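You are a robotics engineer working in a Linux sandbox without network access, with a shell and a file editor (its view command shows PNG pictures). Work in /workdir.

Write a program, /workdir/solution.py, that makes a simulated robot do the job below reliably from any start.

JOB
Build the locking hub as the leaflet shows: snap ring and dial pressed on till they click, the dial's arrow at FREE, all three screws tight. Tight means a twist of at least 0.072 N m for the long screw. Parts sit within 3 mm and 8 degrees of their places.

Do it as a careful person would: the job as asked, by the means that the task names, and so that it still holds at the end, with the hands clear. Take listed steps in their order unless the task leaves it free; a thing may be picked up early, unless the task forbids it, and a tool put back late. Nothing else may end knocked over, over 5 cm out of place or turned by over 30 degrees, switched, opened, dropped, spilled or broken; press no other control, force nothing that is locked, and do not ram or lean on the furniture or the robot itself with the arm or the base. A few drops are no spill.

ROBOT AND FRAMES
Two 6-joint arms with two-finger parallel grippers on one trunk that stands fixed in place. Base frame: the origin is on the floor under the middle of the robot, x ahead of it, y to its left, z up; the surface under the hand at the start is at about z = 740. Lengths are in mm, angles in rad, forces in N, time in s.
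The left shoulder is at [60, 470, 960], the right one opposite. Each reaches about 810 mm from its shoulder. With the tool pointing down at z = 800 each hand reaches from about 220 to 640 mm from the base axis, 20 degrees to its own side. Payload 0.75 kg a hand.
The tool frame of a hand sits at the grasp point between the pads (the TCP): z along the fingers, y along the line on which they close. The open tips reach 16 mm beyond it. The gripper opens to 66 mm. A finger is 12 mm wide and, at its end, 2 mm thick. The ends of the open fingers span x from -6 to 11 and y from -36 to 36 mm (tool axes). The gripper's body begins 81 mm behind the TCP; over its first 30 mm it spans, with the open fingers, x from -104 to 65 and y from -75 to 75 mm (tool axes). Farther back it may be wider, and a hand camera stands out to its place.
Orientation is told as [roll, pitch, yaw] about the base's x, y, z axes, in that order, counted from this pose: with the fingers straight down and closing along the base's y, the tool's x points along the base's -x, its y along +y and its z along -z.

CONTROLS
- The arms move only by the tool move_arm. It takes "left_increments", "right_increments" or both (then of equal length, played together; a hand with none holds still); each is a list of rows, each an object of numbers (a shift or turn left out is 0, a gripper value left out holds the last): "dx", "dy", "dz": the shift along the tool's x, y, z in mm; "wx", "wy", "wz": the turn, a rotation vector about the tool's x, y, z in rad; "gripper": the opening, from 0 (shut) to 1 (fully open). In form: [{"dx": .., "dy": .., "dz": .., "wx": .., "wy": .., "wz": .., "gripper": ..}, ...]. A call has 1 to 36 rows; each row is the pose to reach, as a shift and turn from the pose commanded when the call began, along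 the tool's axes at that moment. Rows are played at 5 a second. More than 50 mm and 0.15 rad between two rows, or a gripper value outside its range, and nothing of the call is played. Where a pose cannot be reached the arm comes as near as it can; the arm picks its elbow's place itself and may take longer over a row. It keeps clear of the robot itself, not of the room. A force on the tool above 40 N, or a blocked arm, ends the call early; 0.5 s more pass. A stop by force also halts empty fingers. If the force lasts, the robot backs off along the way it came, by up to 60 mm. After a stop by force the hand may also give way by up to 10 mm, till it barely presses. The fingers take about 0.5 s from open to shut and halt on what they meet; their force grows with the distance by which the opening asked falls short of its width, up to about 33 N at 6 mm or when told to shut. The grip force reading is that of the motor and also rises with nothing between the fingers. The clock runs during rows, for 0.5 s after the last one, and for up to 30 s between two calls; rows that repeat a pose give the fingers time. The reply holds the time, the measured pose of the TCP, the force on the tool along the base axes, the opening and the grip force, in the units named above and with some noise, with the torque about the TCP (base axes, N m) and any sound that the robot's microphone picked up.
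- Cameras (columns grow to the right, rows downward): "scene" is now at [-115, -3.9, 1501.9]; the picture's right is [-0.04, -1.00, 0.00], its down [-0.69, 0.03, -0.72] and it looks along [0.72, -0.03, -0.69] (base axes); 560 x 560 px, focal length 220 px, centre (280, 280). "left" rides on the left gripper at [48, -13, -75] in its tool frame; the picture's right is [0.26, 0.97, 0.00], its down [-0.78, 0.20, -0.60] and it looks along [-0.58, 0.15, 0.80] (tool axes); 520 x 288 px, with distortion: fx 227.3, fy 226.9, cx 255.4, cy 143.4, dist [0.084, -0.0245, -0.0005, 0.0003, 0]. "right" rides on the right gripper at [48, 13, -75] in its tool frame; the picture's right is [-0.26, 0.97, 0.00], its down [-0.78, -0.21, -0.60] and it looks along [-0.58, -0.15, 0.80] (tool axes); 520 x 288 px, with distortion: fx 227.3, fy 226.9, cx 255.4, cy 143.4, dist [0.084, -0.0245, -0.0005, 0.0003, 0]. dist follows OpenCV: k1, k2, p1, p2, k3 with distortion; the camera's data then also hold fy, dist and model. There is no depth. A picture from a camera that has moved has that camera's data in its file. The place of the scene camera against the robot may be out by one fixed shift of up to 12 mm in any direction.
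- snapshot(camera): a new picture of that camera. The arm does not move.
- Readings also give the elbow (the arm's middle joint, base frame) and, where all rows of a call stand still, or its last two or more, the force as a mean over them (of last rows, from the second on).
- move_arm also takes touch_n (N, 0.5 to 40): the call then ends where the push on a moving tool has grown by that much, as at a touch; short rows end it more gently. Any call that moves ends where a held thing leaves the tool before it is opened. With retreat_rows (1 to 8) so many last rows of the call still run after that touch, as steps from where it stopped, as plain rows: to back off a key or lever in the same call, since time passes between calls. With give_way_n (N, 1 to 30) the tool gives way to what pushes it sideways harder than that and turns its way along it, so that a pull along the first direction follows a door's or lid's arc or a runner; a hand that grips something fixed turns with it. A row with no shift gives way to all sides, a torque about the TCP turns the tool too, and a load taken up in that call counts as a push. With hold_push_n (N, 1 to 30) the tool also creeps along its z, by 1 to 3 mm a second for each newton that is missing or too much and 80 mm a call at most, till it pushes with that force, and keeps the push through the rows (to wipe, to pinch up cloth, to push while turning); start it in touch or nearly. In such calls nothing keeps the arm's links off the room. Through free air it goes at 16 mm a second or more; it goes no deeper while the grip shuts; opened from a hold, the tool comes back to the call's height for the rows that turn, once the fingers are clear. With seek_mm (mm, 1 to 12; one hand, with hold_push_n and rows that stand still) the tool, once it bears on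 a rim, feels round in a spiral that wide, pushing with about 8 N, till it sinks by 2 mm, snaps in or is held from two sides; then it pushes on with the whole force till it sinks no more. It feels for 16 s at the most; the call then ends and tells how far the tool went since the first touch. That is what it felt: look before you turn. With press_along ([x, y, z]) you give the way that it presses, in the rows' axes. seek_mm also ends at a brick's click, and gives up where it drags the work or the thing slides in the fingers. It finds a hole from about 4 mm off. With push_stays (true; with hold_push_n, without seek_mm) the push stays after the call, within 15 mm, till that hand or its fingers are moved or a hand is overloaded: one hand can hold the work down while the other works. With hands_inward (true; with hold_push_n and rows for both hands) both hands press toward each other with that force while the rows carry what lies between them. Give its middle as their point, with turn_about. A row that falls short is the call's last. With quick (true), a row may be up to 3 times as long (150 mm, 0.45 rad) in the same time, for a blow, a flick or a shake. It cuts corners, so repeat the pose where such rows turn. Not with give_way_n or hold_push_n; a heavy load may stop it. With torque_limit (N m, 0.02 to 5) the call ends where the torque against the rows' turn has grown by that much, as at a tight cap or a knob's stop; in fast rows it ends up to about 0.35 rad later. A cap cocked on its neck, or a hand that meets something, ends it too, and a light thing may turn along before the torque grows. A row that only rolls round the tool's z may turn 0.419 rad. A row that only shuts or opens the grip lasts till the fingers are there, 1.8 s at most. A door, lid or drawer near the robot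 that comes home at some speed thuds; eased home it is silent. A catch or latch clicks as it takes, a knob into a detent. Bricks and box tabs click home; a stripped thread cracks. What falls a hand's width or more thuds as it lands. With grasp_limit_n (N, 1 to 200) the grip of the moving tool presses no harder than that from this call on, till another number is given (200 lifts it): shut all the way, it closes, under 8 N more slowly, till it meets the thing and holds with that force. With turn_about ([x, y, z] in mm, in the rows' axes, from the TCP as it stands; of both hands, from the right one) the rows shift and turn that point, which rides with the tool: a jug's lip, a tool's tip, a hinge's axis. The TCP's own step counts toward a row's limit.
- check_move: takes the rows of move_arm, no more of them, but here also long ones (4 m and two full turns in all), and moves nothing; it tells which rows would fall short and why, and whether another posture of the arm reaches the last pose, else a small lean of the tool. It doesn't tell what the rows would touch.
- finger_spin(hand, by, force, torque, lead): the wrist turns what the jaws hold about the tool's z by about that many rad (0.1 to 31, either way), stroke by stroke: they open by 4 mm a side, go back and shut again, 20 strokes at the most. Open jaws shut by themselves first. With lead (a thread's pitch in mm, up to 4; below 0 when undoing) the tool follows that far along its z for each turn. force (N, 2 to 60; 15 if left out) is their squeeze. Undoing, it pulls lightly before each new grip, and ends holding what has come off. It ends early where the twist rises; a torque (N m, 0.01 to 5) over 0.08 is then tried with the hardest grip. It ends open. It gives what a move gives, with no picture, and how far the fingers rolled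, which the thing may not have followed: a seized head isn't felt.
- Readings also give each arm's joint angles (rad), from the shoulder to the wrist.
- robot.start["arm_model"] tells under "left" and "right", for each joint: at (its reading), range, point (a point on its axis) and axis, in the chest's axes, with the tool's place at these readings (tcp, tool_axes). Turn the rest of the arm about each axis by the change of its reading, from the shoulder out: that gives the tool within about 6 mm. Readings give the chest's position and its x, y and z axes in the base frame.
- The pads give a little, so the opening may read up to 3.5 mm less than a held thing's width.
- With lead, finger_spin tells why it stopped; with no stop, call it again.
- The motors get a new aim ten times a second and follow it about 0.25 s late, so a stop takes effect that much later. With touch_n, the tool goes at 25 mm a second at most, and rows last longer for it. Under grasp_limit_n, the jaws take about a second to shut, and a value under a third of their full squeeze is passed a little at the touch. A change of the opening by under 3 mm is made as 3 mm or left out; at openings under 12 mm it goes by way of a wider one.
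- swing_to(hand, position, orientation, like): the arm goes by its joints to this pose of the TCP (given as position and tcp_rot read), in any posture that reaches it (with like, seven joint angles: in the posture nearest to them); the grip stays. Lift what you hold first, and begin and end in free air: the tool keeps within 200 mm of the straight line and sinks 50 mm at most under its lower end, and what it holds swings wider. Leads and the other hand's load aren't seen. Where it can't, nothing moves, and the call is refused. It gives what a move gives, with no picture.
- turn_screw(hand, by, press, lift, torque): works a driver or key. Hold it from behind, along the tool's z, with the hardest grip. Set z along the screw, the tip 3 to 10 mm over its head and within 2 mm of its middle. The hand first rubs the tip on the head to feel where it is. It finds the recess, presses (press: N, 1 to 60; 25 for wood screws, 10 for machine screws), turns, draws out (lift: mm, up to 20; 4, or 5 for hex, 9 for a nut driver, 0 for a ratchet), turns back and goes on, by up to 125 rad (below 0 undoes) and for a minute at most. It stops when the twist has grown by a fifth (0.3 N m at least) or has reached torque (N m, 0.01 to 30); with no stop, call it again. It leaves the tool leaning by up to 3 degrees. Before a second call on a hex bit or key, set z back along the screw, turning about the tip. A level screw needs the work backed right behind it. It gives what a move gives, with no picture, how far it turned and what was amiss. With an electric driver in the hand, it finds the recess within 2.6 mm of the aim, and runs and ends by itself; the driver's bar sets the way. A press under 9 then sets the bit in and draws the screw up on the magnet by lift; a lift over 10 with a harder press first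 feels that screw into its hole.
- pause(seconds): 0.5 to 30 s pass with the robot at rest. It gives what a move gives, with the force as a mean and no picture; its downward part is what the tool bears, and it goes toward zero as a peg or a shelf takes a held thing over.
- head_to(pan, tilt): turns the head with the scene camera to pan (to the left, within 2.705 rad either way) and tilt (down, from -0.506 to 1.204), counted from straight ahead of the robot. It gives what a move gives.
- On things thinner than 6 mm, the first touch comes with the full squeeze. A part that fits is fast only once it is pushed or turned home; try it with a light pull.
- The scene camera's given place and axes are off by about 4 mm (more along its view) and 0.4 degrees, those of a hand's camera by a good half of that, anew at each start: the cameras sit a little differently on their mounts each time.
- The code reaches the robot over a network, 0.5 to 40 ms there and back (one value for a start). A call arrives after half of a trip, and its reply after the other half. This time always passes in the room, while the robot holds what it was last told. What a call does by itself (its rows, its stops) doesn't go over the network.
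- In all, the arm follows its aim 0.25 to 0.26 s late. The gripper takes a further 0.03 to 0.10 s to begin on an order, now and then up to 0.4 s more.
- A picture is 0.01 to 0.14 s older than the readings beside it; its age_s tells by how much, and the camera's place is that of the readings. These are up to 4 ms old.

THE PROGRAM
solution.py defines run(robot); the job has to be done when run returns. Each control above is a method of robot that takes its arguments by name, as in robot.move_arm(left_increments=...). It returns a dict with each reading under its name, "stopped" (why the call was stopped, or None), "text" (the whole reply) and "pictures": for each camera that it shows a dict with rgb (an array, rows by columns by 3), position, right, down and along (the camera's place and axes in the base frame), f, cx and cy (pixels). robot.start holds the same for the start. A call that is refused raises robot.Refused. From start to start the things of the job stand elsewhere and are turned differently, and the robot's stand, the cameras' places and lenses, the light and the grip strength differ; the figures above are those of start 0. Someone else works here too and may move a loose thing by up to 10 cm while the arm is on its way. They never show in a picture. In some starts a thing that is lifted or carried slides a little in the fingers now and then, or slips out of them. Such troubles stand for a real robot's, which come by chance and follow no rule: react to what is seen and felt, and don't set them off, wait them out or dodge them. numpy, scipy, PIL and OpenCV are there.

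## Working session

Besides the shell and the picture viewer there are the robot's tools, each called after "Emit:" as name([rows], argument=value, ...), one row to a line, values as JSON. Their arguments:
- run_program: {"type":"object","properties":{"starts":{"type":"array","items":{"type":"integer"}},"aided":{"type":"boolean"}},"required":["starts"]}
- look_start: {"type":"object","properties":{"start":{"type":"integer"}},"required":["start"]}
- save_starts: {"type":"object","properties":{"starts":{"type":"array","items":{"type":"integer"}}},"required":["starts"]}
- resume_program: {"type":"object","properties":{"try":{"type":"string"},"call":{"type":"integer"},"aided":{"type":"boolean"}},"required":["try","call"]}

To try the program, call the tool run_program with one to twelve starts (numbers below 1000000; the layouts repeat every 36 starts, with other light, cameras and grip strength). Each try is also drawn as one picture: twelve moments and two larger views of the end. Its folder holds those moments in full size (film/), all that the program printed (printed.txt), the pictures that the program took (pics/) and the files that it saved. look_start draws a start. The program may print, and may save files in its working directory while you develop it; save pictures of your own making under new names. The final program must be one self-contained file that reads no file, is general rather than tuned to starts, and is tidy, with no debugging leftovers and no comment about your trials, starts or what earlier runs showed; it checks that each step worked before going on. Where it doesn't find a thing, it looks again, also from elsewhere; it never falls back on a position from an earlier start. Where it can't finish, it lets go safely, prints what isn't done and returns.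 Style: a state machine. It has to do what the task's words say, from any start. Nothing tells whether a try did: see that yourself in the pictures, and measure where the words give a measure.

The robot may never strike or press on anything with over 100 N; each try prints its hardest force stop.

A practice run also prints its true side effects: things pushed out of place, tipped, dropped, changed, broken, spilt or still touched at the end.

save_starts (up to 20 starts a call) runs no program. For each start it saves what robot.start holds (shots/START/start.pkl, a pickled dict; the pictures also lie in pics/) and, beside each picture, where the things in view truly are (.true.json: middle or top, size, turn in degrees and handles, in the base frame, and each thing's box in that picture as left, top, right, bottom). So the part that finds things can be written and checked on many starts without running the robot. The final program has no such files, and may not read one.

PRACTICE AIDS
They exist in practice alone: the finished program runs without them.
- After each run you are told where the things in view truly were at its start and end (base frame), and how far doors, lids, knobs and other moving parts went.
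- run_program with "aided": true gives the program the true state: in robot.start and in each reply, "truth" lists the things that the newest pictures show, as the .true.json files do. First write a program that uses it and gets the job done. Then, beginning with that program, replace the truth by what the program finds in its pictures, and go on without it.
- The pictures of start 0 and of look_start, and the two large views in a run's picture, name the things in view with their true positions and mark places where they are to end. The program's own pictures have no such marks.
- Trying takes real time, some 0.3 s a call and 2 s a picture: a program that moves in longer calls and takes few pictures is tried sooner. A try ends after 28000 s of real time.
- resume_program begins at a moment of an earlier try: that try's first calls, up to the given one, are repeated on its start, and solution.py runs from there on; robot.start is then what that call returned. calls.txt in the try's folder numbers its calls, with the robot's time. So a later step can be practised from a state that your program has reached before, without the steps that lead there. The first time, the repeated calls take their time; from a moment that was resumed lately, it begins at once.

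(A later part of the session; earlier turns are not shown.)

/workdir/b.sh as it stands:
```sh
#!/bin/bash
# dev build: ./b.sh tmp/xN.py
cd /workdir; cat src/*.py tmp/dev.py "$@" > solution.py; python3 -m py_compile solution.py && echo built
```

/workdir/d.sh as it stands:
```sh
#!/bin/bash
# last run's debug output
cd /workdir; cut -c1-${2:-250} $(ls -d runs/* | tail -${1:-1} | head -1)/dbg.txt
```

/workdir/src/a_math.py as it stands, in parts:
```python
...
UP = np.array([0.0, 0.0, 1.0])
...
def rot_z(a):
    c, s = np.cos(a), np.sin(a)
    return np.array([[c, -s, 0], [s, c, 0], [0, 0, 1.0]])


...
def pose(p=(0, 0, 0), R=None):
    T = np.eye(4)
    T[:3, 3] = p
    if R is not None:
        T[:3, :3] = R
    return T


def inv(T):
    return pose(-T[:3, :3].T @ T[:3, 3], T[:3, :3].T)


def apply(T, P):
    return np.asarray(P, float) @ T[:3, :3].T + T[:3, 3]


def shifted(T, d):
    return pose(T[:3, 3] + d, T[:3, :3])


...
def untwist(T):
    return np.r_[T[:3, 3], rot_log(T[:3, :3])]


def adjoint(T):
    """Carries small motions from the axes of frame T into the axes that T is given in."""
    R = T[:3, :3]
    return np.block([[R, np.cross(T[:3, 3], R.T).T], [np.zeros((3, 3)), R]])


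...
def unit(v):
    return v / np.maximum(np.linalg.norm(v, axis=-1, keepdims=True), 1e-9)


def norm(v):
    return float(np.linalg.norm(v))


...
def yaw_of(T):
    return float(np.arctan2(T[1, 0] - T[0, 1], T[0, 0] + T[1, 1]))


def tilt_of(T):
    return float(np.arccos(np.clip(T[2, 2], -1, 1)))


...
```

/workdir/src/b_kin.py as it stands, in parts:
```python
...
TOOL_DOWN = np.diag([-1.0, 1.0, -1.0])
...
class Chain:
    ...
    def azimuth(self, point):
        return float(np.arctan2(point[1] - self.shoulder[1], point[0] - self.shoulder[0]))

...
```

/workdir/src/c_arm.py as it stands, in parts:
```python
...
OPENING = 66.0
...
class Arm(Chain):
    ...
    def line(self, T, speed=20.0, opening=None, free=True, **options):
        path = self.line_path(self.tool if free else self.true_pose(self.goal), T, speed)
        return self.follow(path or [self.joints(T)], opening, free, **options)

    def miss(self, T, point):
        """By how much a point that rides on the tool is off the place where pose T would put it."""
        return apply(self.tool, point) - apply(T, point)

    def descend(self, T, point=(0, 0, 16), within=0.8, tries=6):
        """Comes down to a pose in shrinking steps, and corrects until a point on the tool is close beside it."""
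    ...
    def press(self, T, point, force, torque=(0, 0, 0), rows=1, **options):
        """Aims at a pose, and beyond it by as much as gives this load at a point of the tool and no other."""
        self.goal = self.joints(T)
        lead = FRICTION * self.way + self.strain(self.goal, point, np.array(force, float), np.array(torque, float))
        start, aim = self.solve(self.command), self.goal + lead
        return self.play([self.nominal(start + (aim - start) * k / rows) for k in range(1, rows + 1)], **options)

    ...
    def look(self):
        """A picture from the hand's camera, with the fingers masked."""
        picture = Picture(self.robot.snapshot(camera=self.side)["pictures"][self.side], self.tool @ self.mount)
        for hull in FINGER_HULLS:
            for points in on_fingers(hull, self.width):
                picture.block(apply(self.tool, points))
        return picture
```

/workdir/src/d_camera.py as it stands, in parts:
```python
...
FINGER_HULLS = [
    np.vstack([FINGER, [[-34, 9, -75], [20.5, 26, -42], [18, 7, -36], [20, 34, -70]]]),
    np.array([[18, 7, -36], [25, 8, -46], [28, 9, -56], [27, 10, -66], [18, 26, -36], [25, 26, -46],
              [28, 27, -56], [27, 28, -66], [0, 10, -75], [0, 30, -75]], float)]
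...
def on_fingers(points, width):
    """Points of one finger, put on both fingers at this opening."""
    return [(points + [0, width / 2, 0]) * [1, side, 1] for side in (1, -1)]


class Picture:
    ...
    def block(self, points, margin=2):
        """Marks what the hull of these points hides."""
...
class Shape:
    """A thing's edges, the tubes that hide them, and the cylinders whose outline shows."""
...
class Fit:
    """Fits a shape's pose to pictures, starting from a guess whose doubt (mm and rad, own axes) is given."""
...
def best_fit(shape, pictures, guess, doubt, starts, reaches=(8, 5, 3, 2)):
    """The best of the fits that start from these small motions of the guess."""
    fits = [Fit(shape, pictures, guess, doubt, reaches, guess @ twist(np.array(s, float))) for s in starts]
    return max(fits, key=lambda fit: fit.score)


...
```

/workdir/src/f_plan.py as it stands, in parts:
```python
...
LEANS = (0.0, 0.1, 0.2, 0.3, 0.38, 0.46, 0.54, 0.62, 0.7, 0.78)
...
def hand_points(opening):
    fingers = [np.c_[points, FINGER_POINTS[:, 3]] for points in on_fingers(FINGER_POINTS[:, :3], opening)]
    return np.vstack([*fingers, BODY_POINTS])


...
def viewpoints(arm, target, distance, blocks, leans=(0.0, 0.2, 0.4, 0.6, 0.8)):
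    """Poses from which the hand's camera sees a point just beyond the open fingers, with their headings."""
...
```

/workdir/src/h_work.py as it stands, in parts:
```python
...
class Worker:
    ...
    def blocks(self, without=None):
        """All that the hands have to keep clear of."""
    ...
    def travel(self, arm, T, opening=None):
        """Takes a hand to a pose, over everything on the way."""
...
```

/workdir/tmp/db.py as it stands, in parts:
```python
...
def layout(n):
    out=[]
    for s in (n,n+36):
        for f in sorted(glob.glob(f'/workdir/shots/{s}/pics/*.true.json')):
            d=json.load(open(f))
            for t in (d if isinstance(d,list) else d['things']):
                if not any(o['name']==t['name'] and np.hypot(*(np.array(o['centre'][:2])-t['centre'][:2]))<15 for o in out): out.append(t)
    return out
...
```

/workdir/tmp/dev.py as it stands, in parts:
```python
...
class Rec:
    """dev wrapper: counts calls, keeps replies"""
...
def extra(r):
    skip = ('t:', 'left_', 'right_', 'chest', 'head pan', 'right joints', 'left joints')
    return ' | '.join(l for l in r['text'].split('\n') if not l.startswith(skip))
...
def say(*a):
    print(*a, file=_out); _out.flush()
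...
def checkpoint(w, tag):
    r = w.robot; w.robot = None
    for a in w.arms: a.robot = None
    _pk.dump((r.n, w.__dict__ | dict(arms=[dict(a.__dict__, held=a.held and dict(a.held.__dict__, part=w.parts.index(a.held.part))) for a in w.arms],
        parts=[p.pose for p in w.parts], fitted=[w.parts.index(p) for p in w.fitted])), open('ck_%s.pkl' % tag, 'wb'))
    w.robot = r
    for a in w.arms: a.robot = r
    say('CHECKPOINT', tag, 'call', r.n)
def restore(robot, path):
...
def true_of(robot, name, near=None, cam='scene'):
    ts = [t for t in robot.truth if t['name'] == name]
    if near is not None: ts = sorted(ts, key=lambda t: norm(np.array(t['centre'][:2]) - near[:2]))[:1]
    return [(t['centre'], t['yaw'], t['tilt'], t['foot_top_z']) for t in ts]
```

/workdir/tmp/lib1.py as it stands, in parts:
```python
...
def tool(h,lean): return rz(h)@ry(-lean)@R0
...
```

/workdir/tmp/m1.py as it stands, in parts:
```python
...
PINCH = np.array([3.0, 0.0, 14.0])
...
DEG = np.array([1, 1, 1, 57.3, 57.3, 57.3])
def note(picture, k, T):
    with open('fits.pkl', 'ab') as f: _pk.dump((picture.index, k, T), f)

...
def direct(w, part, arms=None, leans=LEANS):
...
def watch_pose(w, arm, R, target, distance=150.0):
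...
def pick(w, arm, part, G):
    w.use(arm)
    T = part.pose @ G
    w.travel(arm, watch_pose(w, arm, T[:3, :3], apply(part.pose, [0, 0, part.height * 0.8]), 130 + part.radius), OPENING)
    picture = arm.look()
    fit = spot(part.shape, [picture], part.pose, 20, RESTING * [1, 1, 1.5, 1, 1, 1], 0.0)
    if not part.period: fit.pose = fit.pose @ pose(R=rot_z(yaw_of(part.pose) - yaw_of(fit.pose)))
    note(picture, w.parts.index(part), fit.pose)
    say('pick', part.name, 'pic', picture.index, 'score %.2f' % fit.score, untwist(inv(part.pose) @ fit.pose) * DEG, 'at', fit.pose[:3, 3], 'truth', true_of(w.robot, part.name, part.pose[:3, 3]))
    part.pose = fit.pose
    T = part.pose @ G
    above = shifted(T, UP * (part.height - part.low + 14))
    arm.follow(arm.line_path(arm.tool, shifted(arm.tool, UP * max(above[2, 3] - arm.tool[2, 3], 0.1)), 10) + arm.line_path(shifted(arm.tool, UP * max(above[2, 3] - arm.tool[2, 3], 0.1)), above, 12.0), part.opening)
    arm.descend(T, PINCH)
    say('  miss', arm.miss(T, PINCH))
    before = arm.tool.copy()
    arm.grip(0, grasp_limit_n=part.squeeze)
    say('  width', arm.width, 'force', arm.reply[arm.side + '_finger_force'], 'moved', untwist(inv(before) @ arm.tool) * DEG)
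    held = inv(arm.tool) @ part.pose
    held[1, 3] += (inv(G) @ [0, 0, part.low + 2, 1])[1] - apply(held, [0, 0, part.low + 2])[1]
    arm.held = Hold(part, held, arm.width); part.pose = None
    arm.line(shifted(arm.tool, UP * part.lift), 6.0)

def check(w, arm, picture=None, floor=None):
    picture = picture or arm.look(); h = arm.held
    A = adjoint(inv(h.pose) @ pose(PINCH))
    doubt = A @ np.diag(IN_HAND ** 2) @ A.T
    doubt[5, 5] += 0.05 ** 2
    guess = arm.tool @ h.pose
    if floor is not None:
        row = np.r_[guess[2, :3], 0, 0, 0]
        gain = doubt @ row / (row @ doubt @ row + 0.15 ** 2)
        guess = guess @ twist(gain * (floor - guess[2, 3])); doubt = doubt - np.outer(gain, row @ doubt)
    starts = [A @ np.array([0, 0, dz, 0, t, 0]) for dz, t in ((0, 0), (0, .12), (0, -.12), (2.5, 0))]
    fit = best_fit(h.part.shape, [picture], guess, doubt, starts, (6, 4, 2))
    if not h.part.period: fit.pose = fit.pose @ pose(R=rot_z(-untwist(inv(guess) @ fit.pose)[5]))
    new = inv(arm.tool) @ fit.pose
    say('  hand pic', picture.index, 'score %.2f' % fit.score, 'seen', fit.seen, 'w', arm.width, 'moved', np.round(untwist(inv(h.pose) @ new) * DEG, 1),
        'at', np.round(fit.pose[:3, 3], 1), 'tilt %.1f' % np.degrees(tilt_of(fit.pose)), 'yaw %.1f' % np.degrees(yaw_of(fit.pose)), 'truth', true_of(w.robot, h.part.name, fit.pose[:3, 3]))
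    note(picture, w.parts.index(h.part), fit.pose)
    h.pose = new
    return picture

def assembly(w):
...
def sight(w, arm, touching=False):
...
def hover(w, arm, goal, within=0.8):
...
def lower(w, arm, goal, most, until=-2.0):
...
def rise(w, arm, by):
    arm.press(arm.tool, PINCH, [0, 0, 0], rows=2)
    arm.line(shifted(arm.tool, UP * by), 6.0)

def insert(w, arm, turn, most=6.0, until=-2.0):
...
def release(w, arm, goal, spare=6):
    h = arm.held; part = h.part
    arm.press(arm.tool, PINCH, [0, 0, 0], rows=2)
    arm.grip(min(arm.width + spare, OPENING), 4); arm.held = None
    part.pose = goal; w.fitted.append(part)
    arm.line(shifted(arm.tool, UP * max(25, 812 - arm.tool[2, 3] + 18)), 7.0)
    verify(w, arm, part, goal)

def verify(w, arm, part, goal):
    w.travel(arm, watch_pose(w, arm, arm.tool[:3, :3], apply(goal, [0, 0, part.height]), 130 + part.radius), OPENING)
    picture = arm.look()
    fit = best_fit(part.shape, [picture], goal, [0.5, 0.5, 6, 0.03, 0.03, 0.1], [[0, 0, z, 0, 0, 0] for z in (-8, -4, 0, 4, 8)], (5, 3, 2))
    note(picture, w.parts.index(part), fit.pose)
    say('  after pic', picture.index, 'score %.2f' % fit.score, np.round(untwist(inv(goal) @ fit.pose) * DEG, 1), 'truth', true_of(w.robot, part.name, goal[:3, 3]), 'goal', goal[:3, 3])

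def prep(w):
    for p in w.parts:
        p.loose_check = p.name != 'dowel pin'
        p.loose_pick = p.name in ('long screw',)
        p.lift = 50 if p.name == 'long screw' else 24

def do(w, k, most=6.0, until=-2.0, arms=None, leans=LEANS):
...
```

View /workdir/start0/pics/000_scene.png

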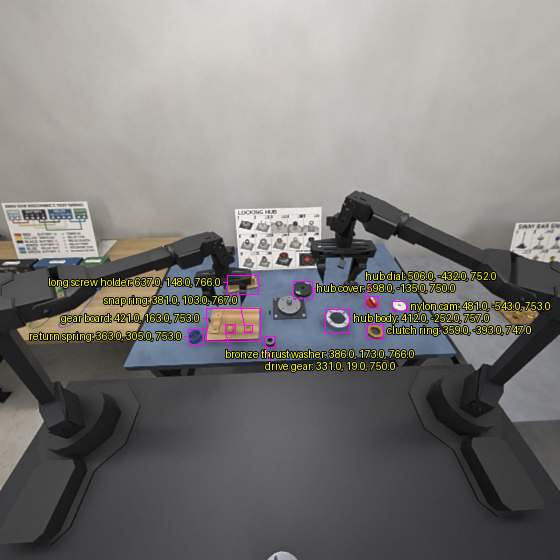

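```bash
cd /workdir && ./d.sh; ls runs/020_start9; python3 tmp/db.py; python3 - <<'E'
import sys; sys.path.insert(0,'tmp')
from db import *
for t in layout(9): print({k:v for k,v in t.items() if k not in ('box',)})
E
```

```text
PLAN dowel pin left [0.   0.54 1.   2.   1.94] 5.59 146
pick dowel pin pic 0 score 0.76 [ 2.37  9.9  -0.59  0.01  0.02  0.  ] at [538.76 400.12 739.41] truth [([529.0, 403.0, 753.0], 177.0, 0, [740.0, 766.0])]
  miss [ 0.23 -0.12 -0.5 ]
  width 6.5 force 28.6 moved [ 0.51 -0.02 -0.19 -0.06 -0.06 -0.1 ]
  base score 0.78 seen 127 [ 0.3 -0.2 -0.1 -0.2  0.1 -0. ]
  hand pic 1 score 0.92 seen 37 w 6.1 moved [-1.5  0.2  0.4 -0.   3.7 -0. ] at [575.6  63.8 781.4] tilt 4.6 yaw -40.3 truth [([566.0, 65.0, 796.0], -131.0, 1, [783.0, 809.0])]
  hover 1 [ 0.84 -0.56  4.43]
    push 0 lat [-0.01  0.41] z -0.1 rot [-0.  -0.2 -0.1] F [ 2. -0.  2.] w 6.1 
    push 0 lat [0.67 0.64] z -1.6 rot [-0.3 -0.4 -0.1] F [1. 1. 6.] w 6.1 
  base score 0.77 seen 96 [ 1.  -0.4 -0.4 -0.1  0.1 -0. ]
  hand pic 2 score 0.84 seen 37 w 6.1 moved [-1.5 -0.4  1.3 -0.5 -1.1  0. ] at [570.5  67.1 769.5] tilt 1.7 yaw -40.1 truth [([561.0, 69.0, 783.0], -131.0, 5, [770.0, 796.0])]
  hover 0 [0.33 0.43 4.1 ]
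    push 0 lat [0.6  0.04] z -0.5 rot [0.  0.1 0.1] F [-8.  0.  2.] w 6.1 
    push 0 lat [1.41 0.17] z -2.3 rot [-0.1 -0.1  0.3] F [-9.  0.  5.] w 6.1 
    push 3 lat [2.   0.14] z -2.4 rot [-0.2 -0.3  0. ] F [-8.  0.  8.] w 6.1 
    push 6 lat [2.01 0.2 ] z -2.5 rot [-0.3 -0.4  0.1] F [-1.  1. 11.] w 6.1 
  base score 0.71 seen 94 [ 0.7  0.  -0.3 -0.2  0.1 -0. ]
  hand pic 3 score 0.48 seen 31 w 6.1 moved [-0.3  0.   2.5  0.1  0.4  0. ] at [581.   60.2 769.6] tilt 0.1 yaw -39.9 truth [([572.0, 62.0, 781.0], -131.0, 2, [768.0, 794.0])]
  hover 2 [ 0.28 -0.85  3.34]
    push 0 lat [ 0.99 -0.58] z 0.7 rot [-0.4 -0.4 -0.3] F [1. 0. 4.] w 6.1 
    push 0 lat [ 1.65 -0.45] z -0.3 rot [-0.5 -0.5 -0.3] F [-2. -0.  6.] w 6.1 
    push 3 lat [ 1.38 -0.33] z -0.8 rot [-0.4 -0.5 -0.2] F [ 0. -1.  4.] w 6.1 
    push 6 lat [ 1.18 -0.45] z -1.1 rot [-0.5 -0.2  0.1] F [-1.  1.  8.] w 6.1 
  base score 0.73 seen 91 [ 0.5 -0.1 -0.  -0.1  0.1 -0. ]
  hand pic 4 score 0.43 seen 35 w 6.1 moved [-2.7  0.   1.3  0.1  1.9  0. ] at [577.8  62.2 769.8] tilt 1.5 yaw -39.9 truth [([571.0, 62.0, 780.0], -131.0, 3, [766.0, 793.0])]
  hover 2 [-0.4  -0.3   4.19]
    push 0 lat [ 3.33 -0.26] z 3.5 rot [-0.7 -0.6  0.3] F [-2. -0.  3.] w 6.5 
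    push 3 lat [ 2.95 -0.26] z 3.4 rot [-0.5 -0.5  0.1] F [-3. -0.  5.] w 6.5 
    push 6 lat [ 2.84 -0.25] z 3.4 rot [-0.6 -0.5 -0.1] F [0. 0. 6.] w 6.5 
  base score 0.76 seen 104 [ 0.6 -0.3 -0.1 -0.2  0.1 -0. ]
  hand pic 5 score 0.53 seen 39 w 6.5 moved [ 1.  -0.1 -3.4 -0.3 -3.1 -0. ] at [581.9  58.7 769.9] tilt 3.9 yaw -40.1 truth [([574.0, 59.0, 783.0], -131.0, 11, [770.0, 797.0])]
  hover 0 [0.4  0.46 4.38]
    push 0 lat [0.78 0.07] z -0.0 rot [0.1 0.2 0.1] F [-10.   1.   2.] w 6.5 
    push 0 lat [2.46 0.07] z 0.2 rot [-0.1 -0.   0.1] F [-5. -0.  4.] w 6.5 
    push 3 lat [3.65 0.1 ] z 0.2 rot [-0.3 -0.4  0.2] F [3. 0. 7.] w 6.5 
    push 6 lat [3.08 0.19] z 0.4 rot [-0.2 -0.3  0.2] F [-5.  1.  7.] w 6.5 
  base score 0.79 seen 99 [ 0.7 -0.1  0.3 -0.1  0.1 -0. ]
  hand pic 6 score 0.79 seen 38 w 6.5 moved [ 2.3 -0.  -0.  -0.2 -3.2 -0. ] at [583.4  57.9 770.2] tilt 3.6 yaw -39.8 truth [([574.0, 59.0, 783.0], -131.0, 6, [770.0, 796.0])]
  hand pic 7 score 0.93 seen 38 w 6.5 moved [ 0.8  0.1 -0.3 -0.1 -1.  -0. ] at [584.1  56.8 782.3] tilt 4.3 yaw -39.7 truth [([575.0, 59.0, 796.0], -131.0, 6, [782.0, 809.0])]
  after pic 8 score 0.55 [ 0.  -0.1  3.   0.7  0.2  0. ] truth [([576.0, 58.0, 783.0], -131.0, 0, [770.0, 796.0])] goal [579.25  61.41 765.15]
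CHECKPOINT p0 call 100
PLAN bronze thrust washer left [0.17 0.54 1.   2.   2.  ] 5.59 175
pick bronze thrust washer pic 9 score 0.61 [12.8  -0.23  0.91 -0.02 -0.05 -0.  ] at [448.79 284.32 764.91] truth [([436.0, 285.0, 766.0], -92.0, 0, [764.0, 768.0])]
  miss [ 0.12  0.15 -0.38]
  width 36.9 force 27.5 moved [ 0.41  0.1   0.33 -0.02  0.15  0.35]
  base score 0.86 seen 110 [ 0.1  0.1 -0.4  0.1  0.1  0.3]
  hand pic 10 score 0.62 seen 66 w 36.9 moved [-0.4 -0.2 -0.2  0.2 -1.1 -0. ] at [551.7  36.7 810.3] tilt 0.6 yaw -40.0 truth [([544.0, 37.0, 812.0], -130.0, 1, [810.0, 815.0])]
  hover 0 [ 0.2  -0.68  3.11]
    push 0 lat [ 0.43 -0.44] z 31.3 rot [-0.   0.1 -0.1] F [ 0. -1.  2.] w 36.9 
    push 0 lat [ 0.69 -0.17] z 26.9 rot [-0.   0.1 -0. ] F [-1.  0.  2.] w 36.9 
    push 0 lat [ 1.21 -0.04] z 23.2 rot [ 0.  0. -0.] F [-1. -0.  4.] w 36.9 
    push 0 lat [1.62 0.4 ] z 22.7 rot [ 0.  -0.2  0.1] F [-2.  1.  6.] w 36.9 
    push 3 lat [0.32 0.59] z 19.1 rot [ 0.1 -0.1  0.1] F [2. 0. 2.] w 36.9 
    push 0 lat [0.89 0.02] z 15.4 rot [-0.1 -0.3  0.1] F [2. 1. 2.] w 36.9 
    push 0 lat [0.37 0.24] z 11.4 rot [-0.1 -0.2  0.1] F [1. 1. 3.] w 36.9 
    push 0 lat [0.67 0.1 ] z 7.7 rot [-0.2 -0.1  0.1] F [-2.  1.  3.] w 36.9 
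    push 0 lat [ 0.41 -0.11] z 4.3 rot [-0.2 -0.1  0.1] F [-2.  1.  4.] w 36.9 
    push 0 lat [1.05 0.35] z 2.6 rot [-0.3 -0.3  0.2] F [1. 0. 4.] w 36.9 
    push 3 lat [1.16 0.48] z 2.5 rot [-0.3 -0.4  0. ] F [-2. -0.  6.] w 36.9 
  hand pic 11 score 0.50 seen 64 w 36.9 moved [-0.3 -0.1  0.4 -0.9  8.5 -0. ] at [553.   34.8 772.5] tilt 8.2 yaw -39.7 truth [([545.0, 35.0, 774.0], -130.0, 7, [770.0, 779.0])]
  after pic 12 score 0.57 [ 0.   0.3  0.9 -0.6  0.8 -0. ] truth [([545.0, 35.0, 772.0], -130.0, 0, [770.0, 774.0])] goal [552.1   35.1  769.61]
CHECKPOINT p2 call 130
PLAN drive gear left [3.49 0.46 1.   2.   1.99] 2.09 124
pick drive gear pic 13 score 0.73 [ 8.15 -5.09  2.98  0.    0.01 -0.6 ] at [421.56  29.   742.98] truth [([412.0, 28.0, 750.0], -52.0, 0, [740.0, 760.0])]
  miss [-0.27 -0.7   1.47]
  width 36.5 force 28.3 moved [ 0.08 -0.67 -0.14 -0.    0.06 -0.01]
  base score 0.93 seen 75 [-0.6  0.4 -0.2  0.   0.1  0.1]
  hand pic 14 score 0.65 seen 105 w 36.5 moved [-0.5  0.6 -0.6  0.4 -0.2  0.5] at [551.2  35.2 817.6] tilt 0.7 yaw 120.8 truth [([546.0, 34.0, 825.0], 30.0, 0, [815.0, 835.0])]
  hover 3 [-0.03  0.72  5.19]
    push 0 lat [-0.38 -0.41] z 32.7 rot [ 0.1  0.  -0.2] F [ 1. -1.  2.] w 36.5 
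    push 0 lat [-0.33 -0.51] z 28.5 rot [-0.  -0.1 -0.2] F [2. 0. 2.] w 36.5 
    push 0 lat [-0.86 -0.88] z 22.0 rot [ 0.2  0.2 -0.2] F [-3.  0.  2.] w 36.5 
    push 0 lat [-0.48 -0.23] z 15.7 rot [ 0.2  0.1 -0.1] F [-3.  0.  2.] w 36.5 
    push 0 lat [-0.69 -0.25] z 9.6 rot [ 0.2  0.1 -0.2] F [-4. -0.  3.] w 36.5 
    push 0 lat [-0.59 -0.23] z 6.8 rot [ 0.1  0.1 -0.1] F [-7.  0.  6.] w 36.5 
    push 0 lat [-0.46 -0.24] z 6.3 rot [0.1 0.1 0.2] F [-10.   1.  10.] w 36.5 
    push 3 lat [-0.34  0.1 ] z 6.0 rot [-0.   0.1  0.3] F [-4. -1. 12.] w 36.5 
    push 6 lat [-0.3   0.19] z 6.1 rot [0.1 0.3 0.3] F [-15.   1.  13.] w 36.5 
  hand pic 15 score 0.70 seen 105 w 36.5 moved [ 0.3  0.1  0.  -0.1 -0.2  0.3] at [551.   35.9 775.9] tilt 0.5 yaw 120.7 truth [([545.0, 35.0, 784.0], 30.0, 0, [774.0, 794.0])]
  after pic 16 score 0.71 [ 0.3  0.3  2.  -0.8  1.  -0. ] truth [([545.0, 35.0, 784.0], 30.0, 0, [774.0, 794.0])] goal [551.38  35.44 773.76]
CHECKPOINT p3 call 171
calls.txt
ck_p0.pkl
ck_p2.pkl
ck_p3.pkl
dbg.txt
film
film.png
fits.pkl
moves.pkl
pics
pics.pkl
printed.txt
solution.py
0 missing {'dh': 1, 'screwdriver': 1} screw(637,148,752 d660 t0) screw(647,109,752 d689 t0)
1 missing {} pin(433,255,739 d430 t90) gear(278,482,737 d218 t24)
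2 missing {} cover(560,71,740 d639 t0)
3 missing {} screw(637,191,752 d640 t0) screw(641,152,752 d662 t0)
4 missing {} cover(623,7,740 d728 t0) screw(614,155,752 d637 t0)
5 missing {'holder': 1, 'dh': 1} pin(299,250,739 d324 t90) cover(621,-44,740 d704 t0) screw(629,167,752 d644 t0) screw(624,127,752 d660 t0)
6 missing {'dh': 1, 'screwdriver': 1} spring(470,33,740 d599 t12) cover(609,-81,740 d672 t0)
7 missing {'dh': 1} cover(553,-3,740 d679 t0)
8 missing {'pin': 1} gear(517,61,738 d613 t16) cam(530,-25,740 d647 t0)
9 missing {'dh': 1, 'screwdriver': 1} pin(682,215,740 d672 t0) cover(661,-126,740 d692 t0)
10 missing {'pin': 1, 'screw': 1} gear(472,261,738 d461 t32) spring(415,413,740 d359 t20) cover(603,8,740 d712 t0)
11 missing {'pin': 1} gear(422,158,738 d477 t15) spring(623,53,740 d700 t0)
12 missing {'holder': 1} pin(606,134,740 d641 t0) gear(433,78,737 d541 t33) spring(561,0,740 d686 t0)
13 missing {'dh': 1, 'screwdriver': 1} pin(530,38,740 d638 t0) gear(482,151,736 d529 t28)
14 missing {'holder': 1} pin(672,249,740 d650 t0) gear(440,152,738 d495 t26) spring(465,279,739 d447 t29) cover(558,-67,740 d640 t0)
15 missing {'pin': 1, 'dh': 1} cover(576,-5,740 d694 t0)
16 missing {'holder': 1} spring(564,-1,740 d688 t0)
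17 missing {'pin': 1} cover(572,-41,740 d667 t0) screw(601,95,752 d658 t0)
18 missing {'dh': 1, 'screwdriver': 1} spring(475,74,739 d573 t11)
19 missing {} pin(534,39,740 d640 t0)
{'name': 'dowel pin', 'centre': [529.0, 403.0, 753.0], 'size': [8.0, 8.0, 26.0], 'yaw': 177.0, 'tilt': 0, 'foot_top_z': [740.0, 766.0]}
{'name': 'dowel pin', 'centre': [682.0, 215.0, 753.0], 'size': [8.0, 8.0, 26.0], 'yaw': 69.0, 'tilt': 0, 'foot_top_z': [740.0, 766.0]}
{'name': 'bronze thrust washer', 'centre': [436.0, 285.0, 766.0], 'size': [38.0, 38.0, 4.0], 'yaw': -92.0, 'tilt': 0, 'foot_top_z': [764.0, 768.0]}
{'name': 'drive gear', 'centre': [412.0, 28.0, 750.0], 'size': [38.0, 37.0, 20.0], 'yaw': -52.0, 'tilt': 0, 'foot_top_z': [740.0, 760.0]}
{'name': 'return spring', 'centre': [472.0, 133.0, 753.0], 'size': [49.0, 49.0, 26.0], 'yaw': 32.0, 'tilt': 0, 'foot_top_z': [740.0, 766.0]}
{'name': 'hub body', 'centre': [451.0, -184.0, 757.0], 'size': [90.0, 90.0, 34.0], 'yaw': -75.0, 'tilt': 0, 'foot_top_z': [740.0, 774.0]}
{'name': 'clutch ring', 'centre': [405.0, -306.0, 747.0], 'size': [67.0, 59.0, 14.0], 'yaw': 58.0, 'tilt': 0, 'foot_top_z': [740.0, 754.0]}
{'name': 'nylon cam', 'centre': [590.0, -383.0, 753.0], 'size': [54.0, 54.0, 26.0], 'yaw': 74.0, 'tilt': 0, 'foot_top_z': [740.0, 766.0]}
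{'name': 'hub cover', 'centre': [661.0, -126.0, 750.0], 'size': [90.0, 90.0, 20.0], 'yaw': 86.0, 'tilt': 0, 'foot_top_z': [740.0, 760.0]}
{'name': 'snap ring', 'centre': [429.0, 216.0, 767.0], 'size': [28.0, 28.0, 6.0], 'yaw': -92.0, 'tilt': 0, 'foot_top_z': [764.0, 770.0]}
{'name': 'long screw', 'centre': [597.0, 320.0, 784.0], 'size': [9.0, 9.0, 64.0], 'yaw': -85.0, 'tilt': 0, 'foot_top_z': [752.0, 816.0]}
{'name': 'long screw', 'centre': [601.0, 280.0, 784.0], 'size': [9.0, 9.0, 64.0], 'yaw': -85.0, 'tilt': 0, 'foot_top_z': [752.0, 816.0]}
{'name': 'long screw', 'centre': [604.0, 240.0, 784.0], 'size': [9.0, 9.0, 64.0], 'yaw': -85.0, 'tilt': 0, 'foot_top_z': [752.0, 816.0]}
{'name': 'hub dial', 'centre': [519.0, -293.0, 752.0], 'size': [53.0, 53.0, 25.0], 'yaw': -135.0, 'tilt': 0, 'foot_top_z': [740.0, 765.0]}
{'name': 'gear board', 'centre': [470.0, 274.0, 753.0], 'size': [200.0, 150.0, 27.0], 'yaw': -92.0, 'tilt': 0, 'foot_top_z': [740.0, 767.0]}
{'name': 'long screw holder', 'centre': [601.0, 280.0, 766.0], 'size': [140.0, 60.0, 52.0], 'yaw': -85.0, 'tilt': 0, 'foot_top_z': [740.0, 792.0]}
```

```bash
cd /workdir && cat > tmp/x10.py <<'E'
def insert(w, arm, turn, most=6.0, until=-2.0):
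    h = arm.held; part = h.part
    home = part.home @ pose(R=rot_z(turn)); gap = part.entry - part.home[2, 3]
    w.travel(arm, shifted(w.base @ home, UP * (gap + 14)) @ inv(h.pose))
    base = sight(w, arm)
    if part.radius < 5:
        beside = shifted(base @ home, np.cross(UP, unit(part.home[:3, 3] * [1, 1, 0])) * 9 - unit(part.home[:3, 3] * [1, 1, 0]) * 2)
        hover(w, arm, beside, 2.0); lower(w, arm, beside, 0.0, gap - 4)
        base = sight(w, arm, True); rise(w, arm, 12)
    for attempt in range(4):
        hover(w, arm, base @ home)
        height = lower(w, arm, base @ home, most, until)
        if height < gap - (1.5 if part.radius < 5 else 3): break
        base = sight(w, arm); rise(w, arm, 12)
    return base @ home

TIP = np.array([7.5, 0, 18.0])
def poke(w, arm, point, R, forces, name):
    T = pose(point - R @ TIP, R)
    w.travel(arm, shifted(T, UP * 20), 0)
    arm.descend(shifted(T, UP * 5), TIP)
    az = rot_z(arm.azimuth(point))
    arm.line(T, 3.0, free=False)
    for f in forces:
        r = arm.press(shifted(T, UP * (arm.miss(T, TIP)[2] - 1.0)), TIP, -UP * f, rows=2)
        arm.look()
        say('   poke', f, arm.miss(T, TIP) @ az, 'F', np.round(arm.force @ az), true_of(w.robot, name, point), extra(arm.reply)[:100])
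        if r: break
    rise(w, arm, 25)

def run(robot):
    robot=Rec(robot); w=restore(robot,'/workdir/runs/013_start9/ck_cal.pkl'); prep(w)
    do(w,0,3.0)
    arm = w.arms[0]; part = w.parts[0]
    top = true_of(robot, part.name, part.pose[:3, 3])[0][3][1]
    poke(w, arm, np.r_[part.pose[:2, 3], top], arm.tool[:3, :3], (0, 0, 3, 6, 9, 12, 16, 20), part.name)
    verify(w, arm, part, part.pose)
    checkpoint(w, 'poked')
E
./b.sh tmp/m1.py tmp/x10.py
```

```text
built
```

Emit:
resume_program(try="013_start9", call=25, aided=true)

```text
start 9: the program ran to its end; ended at 109 s after 63 calls; force stops 0; side effects: none; picture: runs/021_start9/film.png
truly, at the start (base frame, mm): dowel pin middle [529.0, 403.0, 753.0], turned 177.0 degrees; dowel pin middle [682.0, 215.0, 753.0], turned 69.0 degrees; bronze thrust washer middle [436.0, 285.0, 766.0], turned -92.0 degrees; drive gear middle [412.0, 28.0, 750.0], turned -52.0 degrees; return spring middle [472.0, 133.0, 753.0], turned 32.0 degrees; hub body middle [451.0, -184.0, 757.0], turned -75.0 degrees; clutch ring middle [405.0, -306.0, 747.0], turned 58.0 degrees; nylon cam middle [590.0, -383.0, 753.0], turned 74.0 degrees; hub cover middle [661.0, -126.0, 750.0], turned 86.0 degrees; snap ring middle [429.0, 216.0, 767.0], turned -92.0 degrees; long screw middle [597.0, 320.0, 784.0], turned -85.0 degrees; long screw middle [601.0, 280.0, 784.0], turned -85.0 degrees; long screw middle [604.0, 240.0, 784.0], turned -85.0 degrees; hub dial middle [519.0, -293.0, 752.0], turned -135.0 degrees; gear board middle [470.0, 274.0, 753.0], turned -92.0 degrees; long screw holder middle [601.0, 280.0, 766.0], turned -85.0 degrees
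truly, at the end (base frame, mm): dowel pin middle [573.0, 91.0, 752.0], turned -124.0 degrees; dowel pin middle [682.0, 215.0, 753.0], turned 69.0 degrees; bronze thrust washer middle [436.0, 285.0, 766.0], turned -92.0 degrees; drive gear middle [412.0, 28.0, 750.0], turned -52.0 degrees; return spring middle [472.0, 133.0, 753.0], turned 32.0 degrees; hub body middle [451.0, -184.0, 757.0], turned -75.0 degrees; clutch ring middle [405.0, -306.0, 747.0], turned 58.0 degrees; nylon cam middle [590.0, -383.0, 753.0], turned 74.0 degrees; hub cover middle [661.0, -126.0, 750.0], turned 86.0 degrees; snap ring middle [429.0, 216.0, 767.0], turned -92.0 degrees; hub dial middle [519.0, -293.0, 752.0], turned -135.0 degrees; long screw holder middle [601.0, 280.0, 766.0], turned -85.0 degrees; gear board middle [470.0, 274.0, 753.0], turned -92.0 degrees; hub leaflet middle [876.0, -2.0, 873.0], turned -95.0 degrees; stubby screwdriver middle [639.0, -283.0, 794.0], turned -83.0 degrees; screwdriver holder middle [637.0, -279.0, 760.0], turned -77.0 degrees
```

```bash
cd /workdir && ./d.sh
```

```text
PLAN dowel pin left [0.   0.54 1.   2.   1.94] 5.59 146
pick dowel pin pic 0 score 0.75 [ 2.52 10.06 -0.56  0.02  0.02  0.  ] at [538.91 399.95 739.44] truth [([529.0, 403.0, 753.0], 177.0, 0, [740.0, 766.0])]
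  miss [ 0.03  0.45 -0.25]
  width 6.5 force 27.9 moved [-0.47 -0.02  0.5  -0.12 -0.17  0.  ]
  base score 0.78 seen 123 [ 0.4 -0.2 -0.2 -0.2  0.2  0. ]
  hand pic 1 score 0.93 seen 38 w 6.5 moved [-1.2  0.1  0.4 -0.2  3.5  0. ] at [576.3  64.  780.9] tilt 4.3 yaw -40.1 truth [([567.0, 65.0, 796.0], -131.0, 1, [783.0, 809.0])]
  hover 1 [ 1.75 -1.21  4.23]
    push 0 lat [2.99 0.32] z 3.9 rot [-0.3 -0.6 -0.3] F [0. 0. 2.] w 6.1 
  base score 0.76 seen 105 [ 0.7 -0.3 -0.1 -0.2  0.1 -0. ]
  hand pic 2 score 0.56 seen 45 w 6.1 moved [ 0.8  0.1 -3.8  0.1 -1.2 -0. ] at [574.4  64.2 769.8] tilt 1.8 yaw -40.3 truth [([563.0, 67.0, 788.0], -131.0, 5, [775.0, 802.0])]
  hover 1 [-0.9  -0.2   1.12]
    push 0 lat [-1.75 -0.46] z -4.9 rot [ 0.2  0.3 -0.1] F [-2. -1.  2.] w 6.1 
    push 0 lat [ 0.37 -0.22] z -5.0 rot [-0.1 -0.2  0. ] F [-6. -0.  7.] w 6.1 
    push 3 lat [ 0.66 -0.26] z -5.0 rot [-0.3 -0.1  0.1] F [-5.  1.  7.] w 6.1 
  hand pic 3 score 0.76 seen 40 w 6.1 moved [ 2.6  0.5  1.2  0.6 -4.2 -0. ] at [581.9  59.2 765.9] tilt 4.6 yaw -39.9 truth [([569.0, 63.0, 783.0], -131.0, 3, [770.0, 796.0])]
  after pic 4 score 0.20 [-0.   0.3  3.  -0.2  0.   0. ] truth [([573.0, 91.0, 752.0], -124.0, 90, [748.0, 756.0])] goal [579.18  61.15 764.72]
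CHECKPOINT p0 call 59
   poke 0 [2.33 0.33 9.29] F [-8.  0. 18.] [([573.0, 91.0, 752.0], -124.0, 90, [748.0, 756.0])] 
   poke 0 [2.26 0.26 9.29] F [-8. -1. 17.] [([573.0, 91.0, 752.0], -124.0, 90, [748.0, 756.0])] 
   poke 3 [2.16 0.34 9.37] F [-8. -0. 18.] [([573.0, 91.0, 752.0], -124.0, 90, [748.0, 756.0])] 
   poke 6 [2.3  0.45 9.38] F [-7.  0. 23.] [([573.0, 91.0, 752.0], -124.0, 90, [748.0, 756.0])] 
   poke 9 [2.26 0.48 9.35] F [ 0.  1. 26.] [([573.0, 91.0, 752.0], -124.0, 90, [748.0, 756.0])] 
   poke 12 [2.2  0.56 9.45] F [-1.  0. 27.] [([573.0, 91.0, 752.0], -124.0, 90, [748.0, 756.0])] 
   poke 16 [2.15 0.6  9.47] F [ 5. -0. 29.] [([573.0, 91.0, 752.0], -124.0, 90, [748.0, 756.0])] 
   poke 20 [2.03 0.69 9.53] F [ 2.  0. 32.] [([573.0, 91.0, 752.0], -124.0, 90, [748.0, 756.0])] 
  after pic 13 score 0.20 [ 0.   0.1  3.3 -0.1  0.   0. ] truth [([573.0, 91.0, 752.0], -124.0, 90, [748.0, 756.0])] goal [579.18  61.15 764.72]
CHECKPOINT poked call 88
```

```bash
cd /workdir
cat > tmp/m2x.py <<'E'

HAND_HULLS = [np.array([[x, y, z] for x in (-30, 30) for y in (-75, 75) for z in (-81, -110)], float),
              np.array([[x, y, z] for x, z in ((57, -68), (70, -85), (30, -100), (30, -60)) for y in (-27, 27)], float),
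              np.array([[x, y, z] for x in (-104, -40) for y in (-30, 30) for z in (-81, -110)], float)]

def other_of(w, arm): return w.arms[1 - w.arms.index(arm)]

def post(w, arm, T):
    """other hand as an observer of the hub while `arm` works at pose T"""
    eye = other_of(w, arm)
    target = apply(w.base, [0, 0, 25])
    hand = apply(T, hand_points(OPENING)[:, :3]); hand = np.vstack([hand, hand + UP * 70])
    best = None
    for distance in (215, 235, 260):
        for turn, lean, V in viewpoints(eye, target, distance, w.blocks(), (0.3, 0.45, 0.6, 0.75)):
            P = apply(V, hand_points(OPENING)[::2, :3])
            room = np.linalg.norm(P[:, None] - hand[::2], axis=2).min()
            cross = abs(np.sin(yaw_of(V @ pose(R=TOOL_DOWN)) - yaw_of(T @ pose(R=TOOL_DOWN))))
            merit = min(room, 75) / 15 + 2 * cross - abs(lean - 0.55) - 0.4 * abs(turn) - distance / 80
            if best is None or merit > best[0]: best = (merit, V, room, turn, lean, distance)
    say('  post', eye.side, np.array(best[2:]))
    w.travel(eye, best[1], OPENING)

def located(w, a, arm):
    """picture from hand a, placed by the hub's own edges"""
    picture = a.look()
    if a is not arm:
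        for hull in FINGER_HULLS:
            for points in on_fingers(hull, arm.width): picture.block(apply(arm.tool, points))
        for hull in HAND_HULLS: picture.block(apply(arm.tool, hull))
    mask = picture.blocked.copy()
    if arm.held: picture.block(arm.held.part.hull(arm.tool @ arm.held.pose), 4)
    fit = Fit(assembly(w), [picture], w.base, [1.5, 1.5, 1.0, 0.005, 0.005, 0.005], (5, 3, 2))
    say('  base', a.side, 'pic', picture.index, 'score %.2f' % fit.score, 'seen', fit.seen, np.round(untwist(inv(w.base) @ fit.pose) * DEG, 1))
    note(picture, -1, fit.pose)
    picture.blocked = mask; picture.raw = picture.place
    picture.place = w.base @ inv(fit.pose) @ picture.place
    return picture, fit.pose

def among(shape, tubes, T):
    """shape at pose T (in the base's frame) hidden by the base's tubes too"""
    moved = [np.r_[apply(inv(T), [t[0], t[1], T[2, 3]])[:2], t[2:4], t[4:] - T[2, 3]] for t in tubes]
    return Shape([shape.edges], shape.tubes + moved, shape.cylinders)

def sight(w, arm, touching=False):
    h = arm.held; part = h.part
    own, base = located(w, arm, arm); side, _ = located(w, other_of(w, arm), arm)
    tool = own.place @ inv(arm.mount)
    A = adjoint(inv(h.pose) @ pose(PINCH))
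    doubt = A @ np.diag(np.array([2.5, 0.4, 2.5, 0.015, 0.1, 0.03]) ** 2) @ A.T; doubt[5, 5] += 0.05 ** 2
    guess = tool @ h.pose
    starts = [A @ np.array([dx, 0, dz, 0, t, 0]) for dx, dz, t in ((0, 0, 0), (0, 0, .12), (0, 0, -.12), (-1.5, 3, 0), (1.5, -3, 0))]
    fit = best_fit(among(part.shape, assembly(w).tubes, inv(w.base) @ guess), [own, side], guess, doubt, starts, (5, 3, 2))
    if not part.period: fit.pose = fit.pose @ pose(R=rot_z(-untwist(inv(guess) @ fit.pose)[5]))
    new = inv(tool) @ fit.pose
    for p in (own, side): note(p, w.parts.index(part), p.raw @ inv(p.place) @ fit.pose)
    say('  hand score %.2f' % fit.score, 'seen', fit.seen, 'w', arm.width, 'moved', np.round(untwist(inv(h.pose) @ new) * DEG, 1),
        'rel', np.round((inv(w.base) @ fit.pose)[:3, 3], 1), 'tilt %.1f' % np.degrees(tilt_of(fit.pose)), 'yaw %.1f' % np.degrees(yaw_of(fit.pose)), 'truth', true_of(w.robot, part.name, fit.pose[:3, 3]))
    h.pose = new
    return base

def insert(w, arm, turn, most=6.0, until=-2.0):
    h = arm.held; part = h.part
    home = part.home @ pose(R=rot_z(turn)); gap = part.entry - part.home[2, 3]
    T = shifted(w.base @ home, UP * (gap + 14)) @ inv(h.pose)
    w.travel(arm, T); post(w, arm, T)
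    base = sight(w, arm)
    for attempt in range(4):
        hover(w, arm, base @ home)
        height = lower(w, arm, base @ home, most, until)
        base = sight(w, arm)
        height = arm.miss(base @ home @ inv(h.pose), h.pose[:3, 3])[2]
        if height < gap - (1.5 if part.radius < 5 else 3): break
        rise(w, arm, 12)
    return base @ home

def verify(w, arm, part, goal):
    w.travel(arm, watch_pose(w, arm, arm.tool[:3, :3], apply(goal, [0, 0, part.height]), 130 + part.radius), OPENING)
    w.fitted.remove(part)
    pics = [located(w, a, arm)[0] for a in w.arms]
    goal = w.base @ part.home @ pose(R=rot_z(yaw_of(goal) - yaw_of(w.base)))
    fit = best_fit(among(part.shape, assembly(w).tubes, inv(w.base) @ goal), pics, goal, [2, 2, 8, 0.05, 0.05, 0.1], [[0, 0, z, 0, 0, 0] for z in (-12, -8, -4, 0, 4, 8)], (5, 3, 2))
    w.fitted.append(part)
    for p in pics: note(p, w.parts.index(part), p.raw @ inv(p.place) @ fit.pose)
    say('  after score %.2f' % fit.score, 'rel', np.round(untwist(inv(w.base) @ fit.pose) * DEG, 1), 'truth', true_of(w.robot, part.name, goal[:3, 3]))
    return fit.pose

def do(w, k, most=6.0, until=-2.0, arms=None, leans=LEANS):
    part = w.parts[k]
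    plans = direct(w, part, arms, leans)
    _, arm, G, turn, info = plans[0]
    say('PLAN', part.name, arm.side, np.array(info), round(turn, 2), len(plans))
    pick(w, arm, part, G)
    goal = insert(w, arm, turn, most, until)
    release(w, arm, goal)
    checkpoint(w, 'p%d' % k)
    return arm

TIP = np.array([7.5, 0, 18.0])
def poke(w, arm, point, R, forces, name, tip=TIP, opening=0):
    T = pose(point - R @ tip, R)
    w.travel(arm, shifted(T, UP * 20), opening)
    arm.descend(shifted(T, UP * 5), tip)
    az = rot_z(arm.azimuth(point))
    arm.line(T, 3.0, free=False)
    for f in forces:
        r = arm.press(shifted(T, UP * (arm.miss(T, tip)[2] - 1.0)), tip, -UP * f, rows=2); reply = arm.reply
        other_of(w, arm).look()
        say('   poke', f, arm.miss(T, tip) @ az, 'F', np.round(arm.force @ az), true_of(w.robot, name, point), extra(reply)[:100])
        if r: break
    rise(w, arm, 25)
E
cat > tmp/x10.py <<'E'
def run(robot):
    robot=Rec(robot); w=restore(robot,'/workdir/runs/013_start9/ck_cal.pkl'); prep(w)
    arm=do(w,0,6.0); part = w.parts[0]
    top = true_of(robot, part.name, part.pose[:3, 3])[0][3][1]
    if top>775:
        poke(w, arm, np.r_[part.pose[:2, 3], top], arm.tool[:3, :3], (0, 3, 6, 9, 12, 16, 20), part.name)
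        verify(w, arm, part, part.pose)
    checkpoint(w, 'poked')
E
./b.sh tmp/m1.py tmp/m2x.py tmp/x10.py
```

```text
built
```

Emit:
resume_program(try="013_start9", call=25, aided=true)

```text
start 9: the program ran to its end; ended at 102 s after 55 calls; force stops 0; side effects: none; picture: runs/022_start9/film.png
truly, at the start (base frame, mm): dowel pin middle [529.0, 403.0, 753.0], turned 177.0 degrees; dowel pin middle [682.0, 215.0, 753.0], turned 69.0 degrees; bronze thrust washer middle [436.0, 285.0, 766.0], turned -92.0 degrees; drive gear middle [412.0, 28.0, 750.0], turned -52.0 degrees; return spring middle [472.0, 133.0, 753.0], turned 32.0 degrees; hub body middle [451.0, -184.0, 757.0], turned -75.0 degrees; clutch ring middle [405.0, -306.0, 747.0], turned 58.0 degrees; nylon cam middle [590.0, -383.0, 753.0], turned 74.0 degrees; hub cover middle [661.0, -126.0, 750.0], turned 86.0 degrees; snap ring middle [429.0, 216.0, 767.0], turned -92.0 degrees; long screw middle [597.0, 320.0, 784.0], turned -85.0 degrees; long screw middle [601.0, 280.0, 784.0], turned -85.0 degrees; long screw middle [604.0, 240.0, 784.0], turned -85.0 degrees; hub dial middle [519.0, -293.0, 752.0], turned -135.0 degrees; gear board middle [470.0, 274.0, 753.0], turned -92.0 degrees; long screw holder middle [601.0, 280.0, 766.0], turned -85.0 degrees
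truly, at the end (base frame, mm): dowel pin middle [571.0, 60.0, 776.0], turned -135.0 degrees; dowel pin middle [682.0, 215.0, 753.0], turned 69.0 degrees; bronze thrust washer middle [436.0, 285.0, 766.0], turned -92.0 degrees; drive gear middle [412.0, 28.0, 750.0], turned -52.0 degrees; return spring middle [472.0, 133.0, 753.0], turned 32.0 degrees; hub body middle [451.0, -184.0, 757.0], turned -75.0 degrees; clutch ring middle [405.0, -306.0, 747.0], turned 58.0 degrees; nylon cam middle [590.0, -383.0, 753.0], turned 74.0 degrees; hub cover middle [661.0, -126.0, 750.0], turned 86.0 degrees; snap ring middle [429.0, 216.0, 767.0], turned -92.0 degrees; long screw middle [597.0, 320.0, 784.0], turned -85.0 degrees; long screw middle [601.0, 280.0, 784.0], turned -85.0 degrees; hub dial middle [519.0, -293.0, 752.0], turned -135.0 degrees; long screw holder middle [601.0, 280.0, 766.0], turned -85.0 degrees; gear board middle [470.0, 274.0, 753.0], turned -92.0 degrees; screwdriver holder middle [637.0, -279.0, 760.0], turned -77.0 degrees
```

```bash
cd /workdir && ./d.sh
```

```text
PLAN dowel pin left [0.   0.54 1.   2.   1.94] 5.59 146
pick dowel pin pic 0 score 0.77 [ 1.67  9.94 -0.42  0.02  0.03  0.  ] at [538.84 400.81 739.58] truth [([529.0, 403.0, 753.0], 177.0, 0, [740.0, 766.0])]
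  miss [ 2.74 -0.17  3.78]
  width 6.5 force 28.2 moved [-0.91  0.48 -1.37 -0.25  0.12  0.15]
  post right [ 76.01   0.2    0.6  260.  ]
  base left pic 1 score 0.77 seen 115 [ 0.9 -0.4  1.4 -0.2  0.1 -0. ]
  base right pic 2 score 0.83 seen 299 [ 0.1  1.5 -0.1  0.2  0.1 -0.1]
  hand score 0.74 seen 63 w 6.5 moved [-4.1 -0.4  2.5 -0.6  5.4  0. ] rel [18.7 33.   9.9] tilt 6.4 yaw -39.6 truth [([565.0, 68.0, 793.0], -134.0, 2, [780.0, 806.0])]
  hover 0 [-0.58  0.22  5.95]
    push 0 lat [0.3 0.4] z 0.4 rot [-0.1 -0.2  0.2] F [-5. -0.  1.] w 6.5 
    push 0 lat [-0.69  0.05] z -4.4 rot [-0.   0.1  0.2] F [-8.  0.  5.] w 6.5 
    push 0 lat [0.66 0.19] z -6.0 rot [-0.2 -0.1  0.2] F [-10.   0.   8.] w 6.5 
    push 3 lat [1.42 0.34] z -6.2 rot [-0.3 -0.3  0.1] F [-5. -1.  8.] w 6.5 
    push 6 lat [1.13 0.21] z -7.7 rot [-0.2 -0.3  0. ] F [-2. -1. 10.] w 6.5 
  base left pic 3 score 0.73 seen 101 [ 0.9 -0.3 -0.3 -0.1  0.1 -0. ]
  base right pic 4 score 0.85 seen 298 [-1.4  0.6 -1.7  0.1  0.2 -0. ]
  hand score 0.92 seen 30 w 6.5 moved [ 0.3  0.2 -0.2  0.2  1.7 -0. ] rel [27.9 25.8 -6.2] tilt 1.3 yaw -40.0 truth [([571.0, 62.0, 778.0], -135.0, 3, [764.0, 791.0])]
  base left pic 5 score 0.74 seen 145 [ 0.6 -0.1 -0.5 -0.1  0.1  0. ]
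  base right pic 6 score 0.88 seen 300 [-1.7  0.6 -2.1  0.1  0.1 -0. ]
  after score 0.79 rel [ 26.6  26.8  -5.8   0.4  -0.5 -40.1] truth [([571.0, 62.0, 778.0], -135.0, 2, [764.0, 791.0])]
CHECKPOINT p0 call 57
   poke 0 [-0.81 -0.84 -1.4 ] F [-4.  1.  4.] [([571.0, 62.0, 778.0], -135.0, 2, [764.0, 791.0])] 
   poke 3 [-0.42 -0.9  -1.48] F [-2. -0.  7.] [([572.0, 62.0, 778.0], -135.0, 2, [764.0, 791.0])] 
   poke 6 [-0.28 -1.   -1.5 ] F [-1. -0. 12.] [([572.0, 62.0, 777.0], -135.0, 2, [764.0, 791.0])] 
   poke 9 [-0.54 -4.33 -2.57] F [-3. -0. 14.] [([571.0, 60.0, 777.0], -135.0, 9, [763.0, 790.0])] 
   poke 12 [-0.36 -4.29 -2.56] F [-5. -0. 18.] [([571.0, 60.0, 777.0], -135.0, 9, [763.0, 790.0])] 
   poke 16 [-0.83 -4.07 -2.68] F [-4. -1. 22.] [([571.0, 61.0, 777.0], -135.0, 9, [763.0, 790.0])] 
   poke 20 [-0.6  -3.94 -2.73] F [-7.  1. 25.] [([571.0, 61.0, 776.0], -135.0, 9, [763.0, 790.0])] 
  base left pic 14 score 0.74 seen 147 [ 0.5 -0.5 -0.7 -0.1  0.1  0. ]
  base right pic 15 score 0.88 seen 300 [-1.6  0.3 -2.   0.1  0.1 -0. ]
  after score 0.51 rel [ 27.1  25.1  -8.3   2.5  -0.  -40. ] truth [([571.0, 60.0, 776.0], -135.0, 8, [763.0, 790.0])]
CHECKPOINT poked call 80
```

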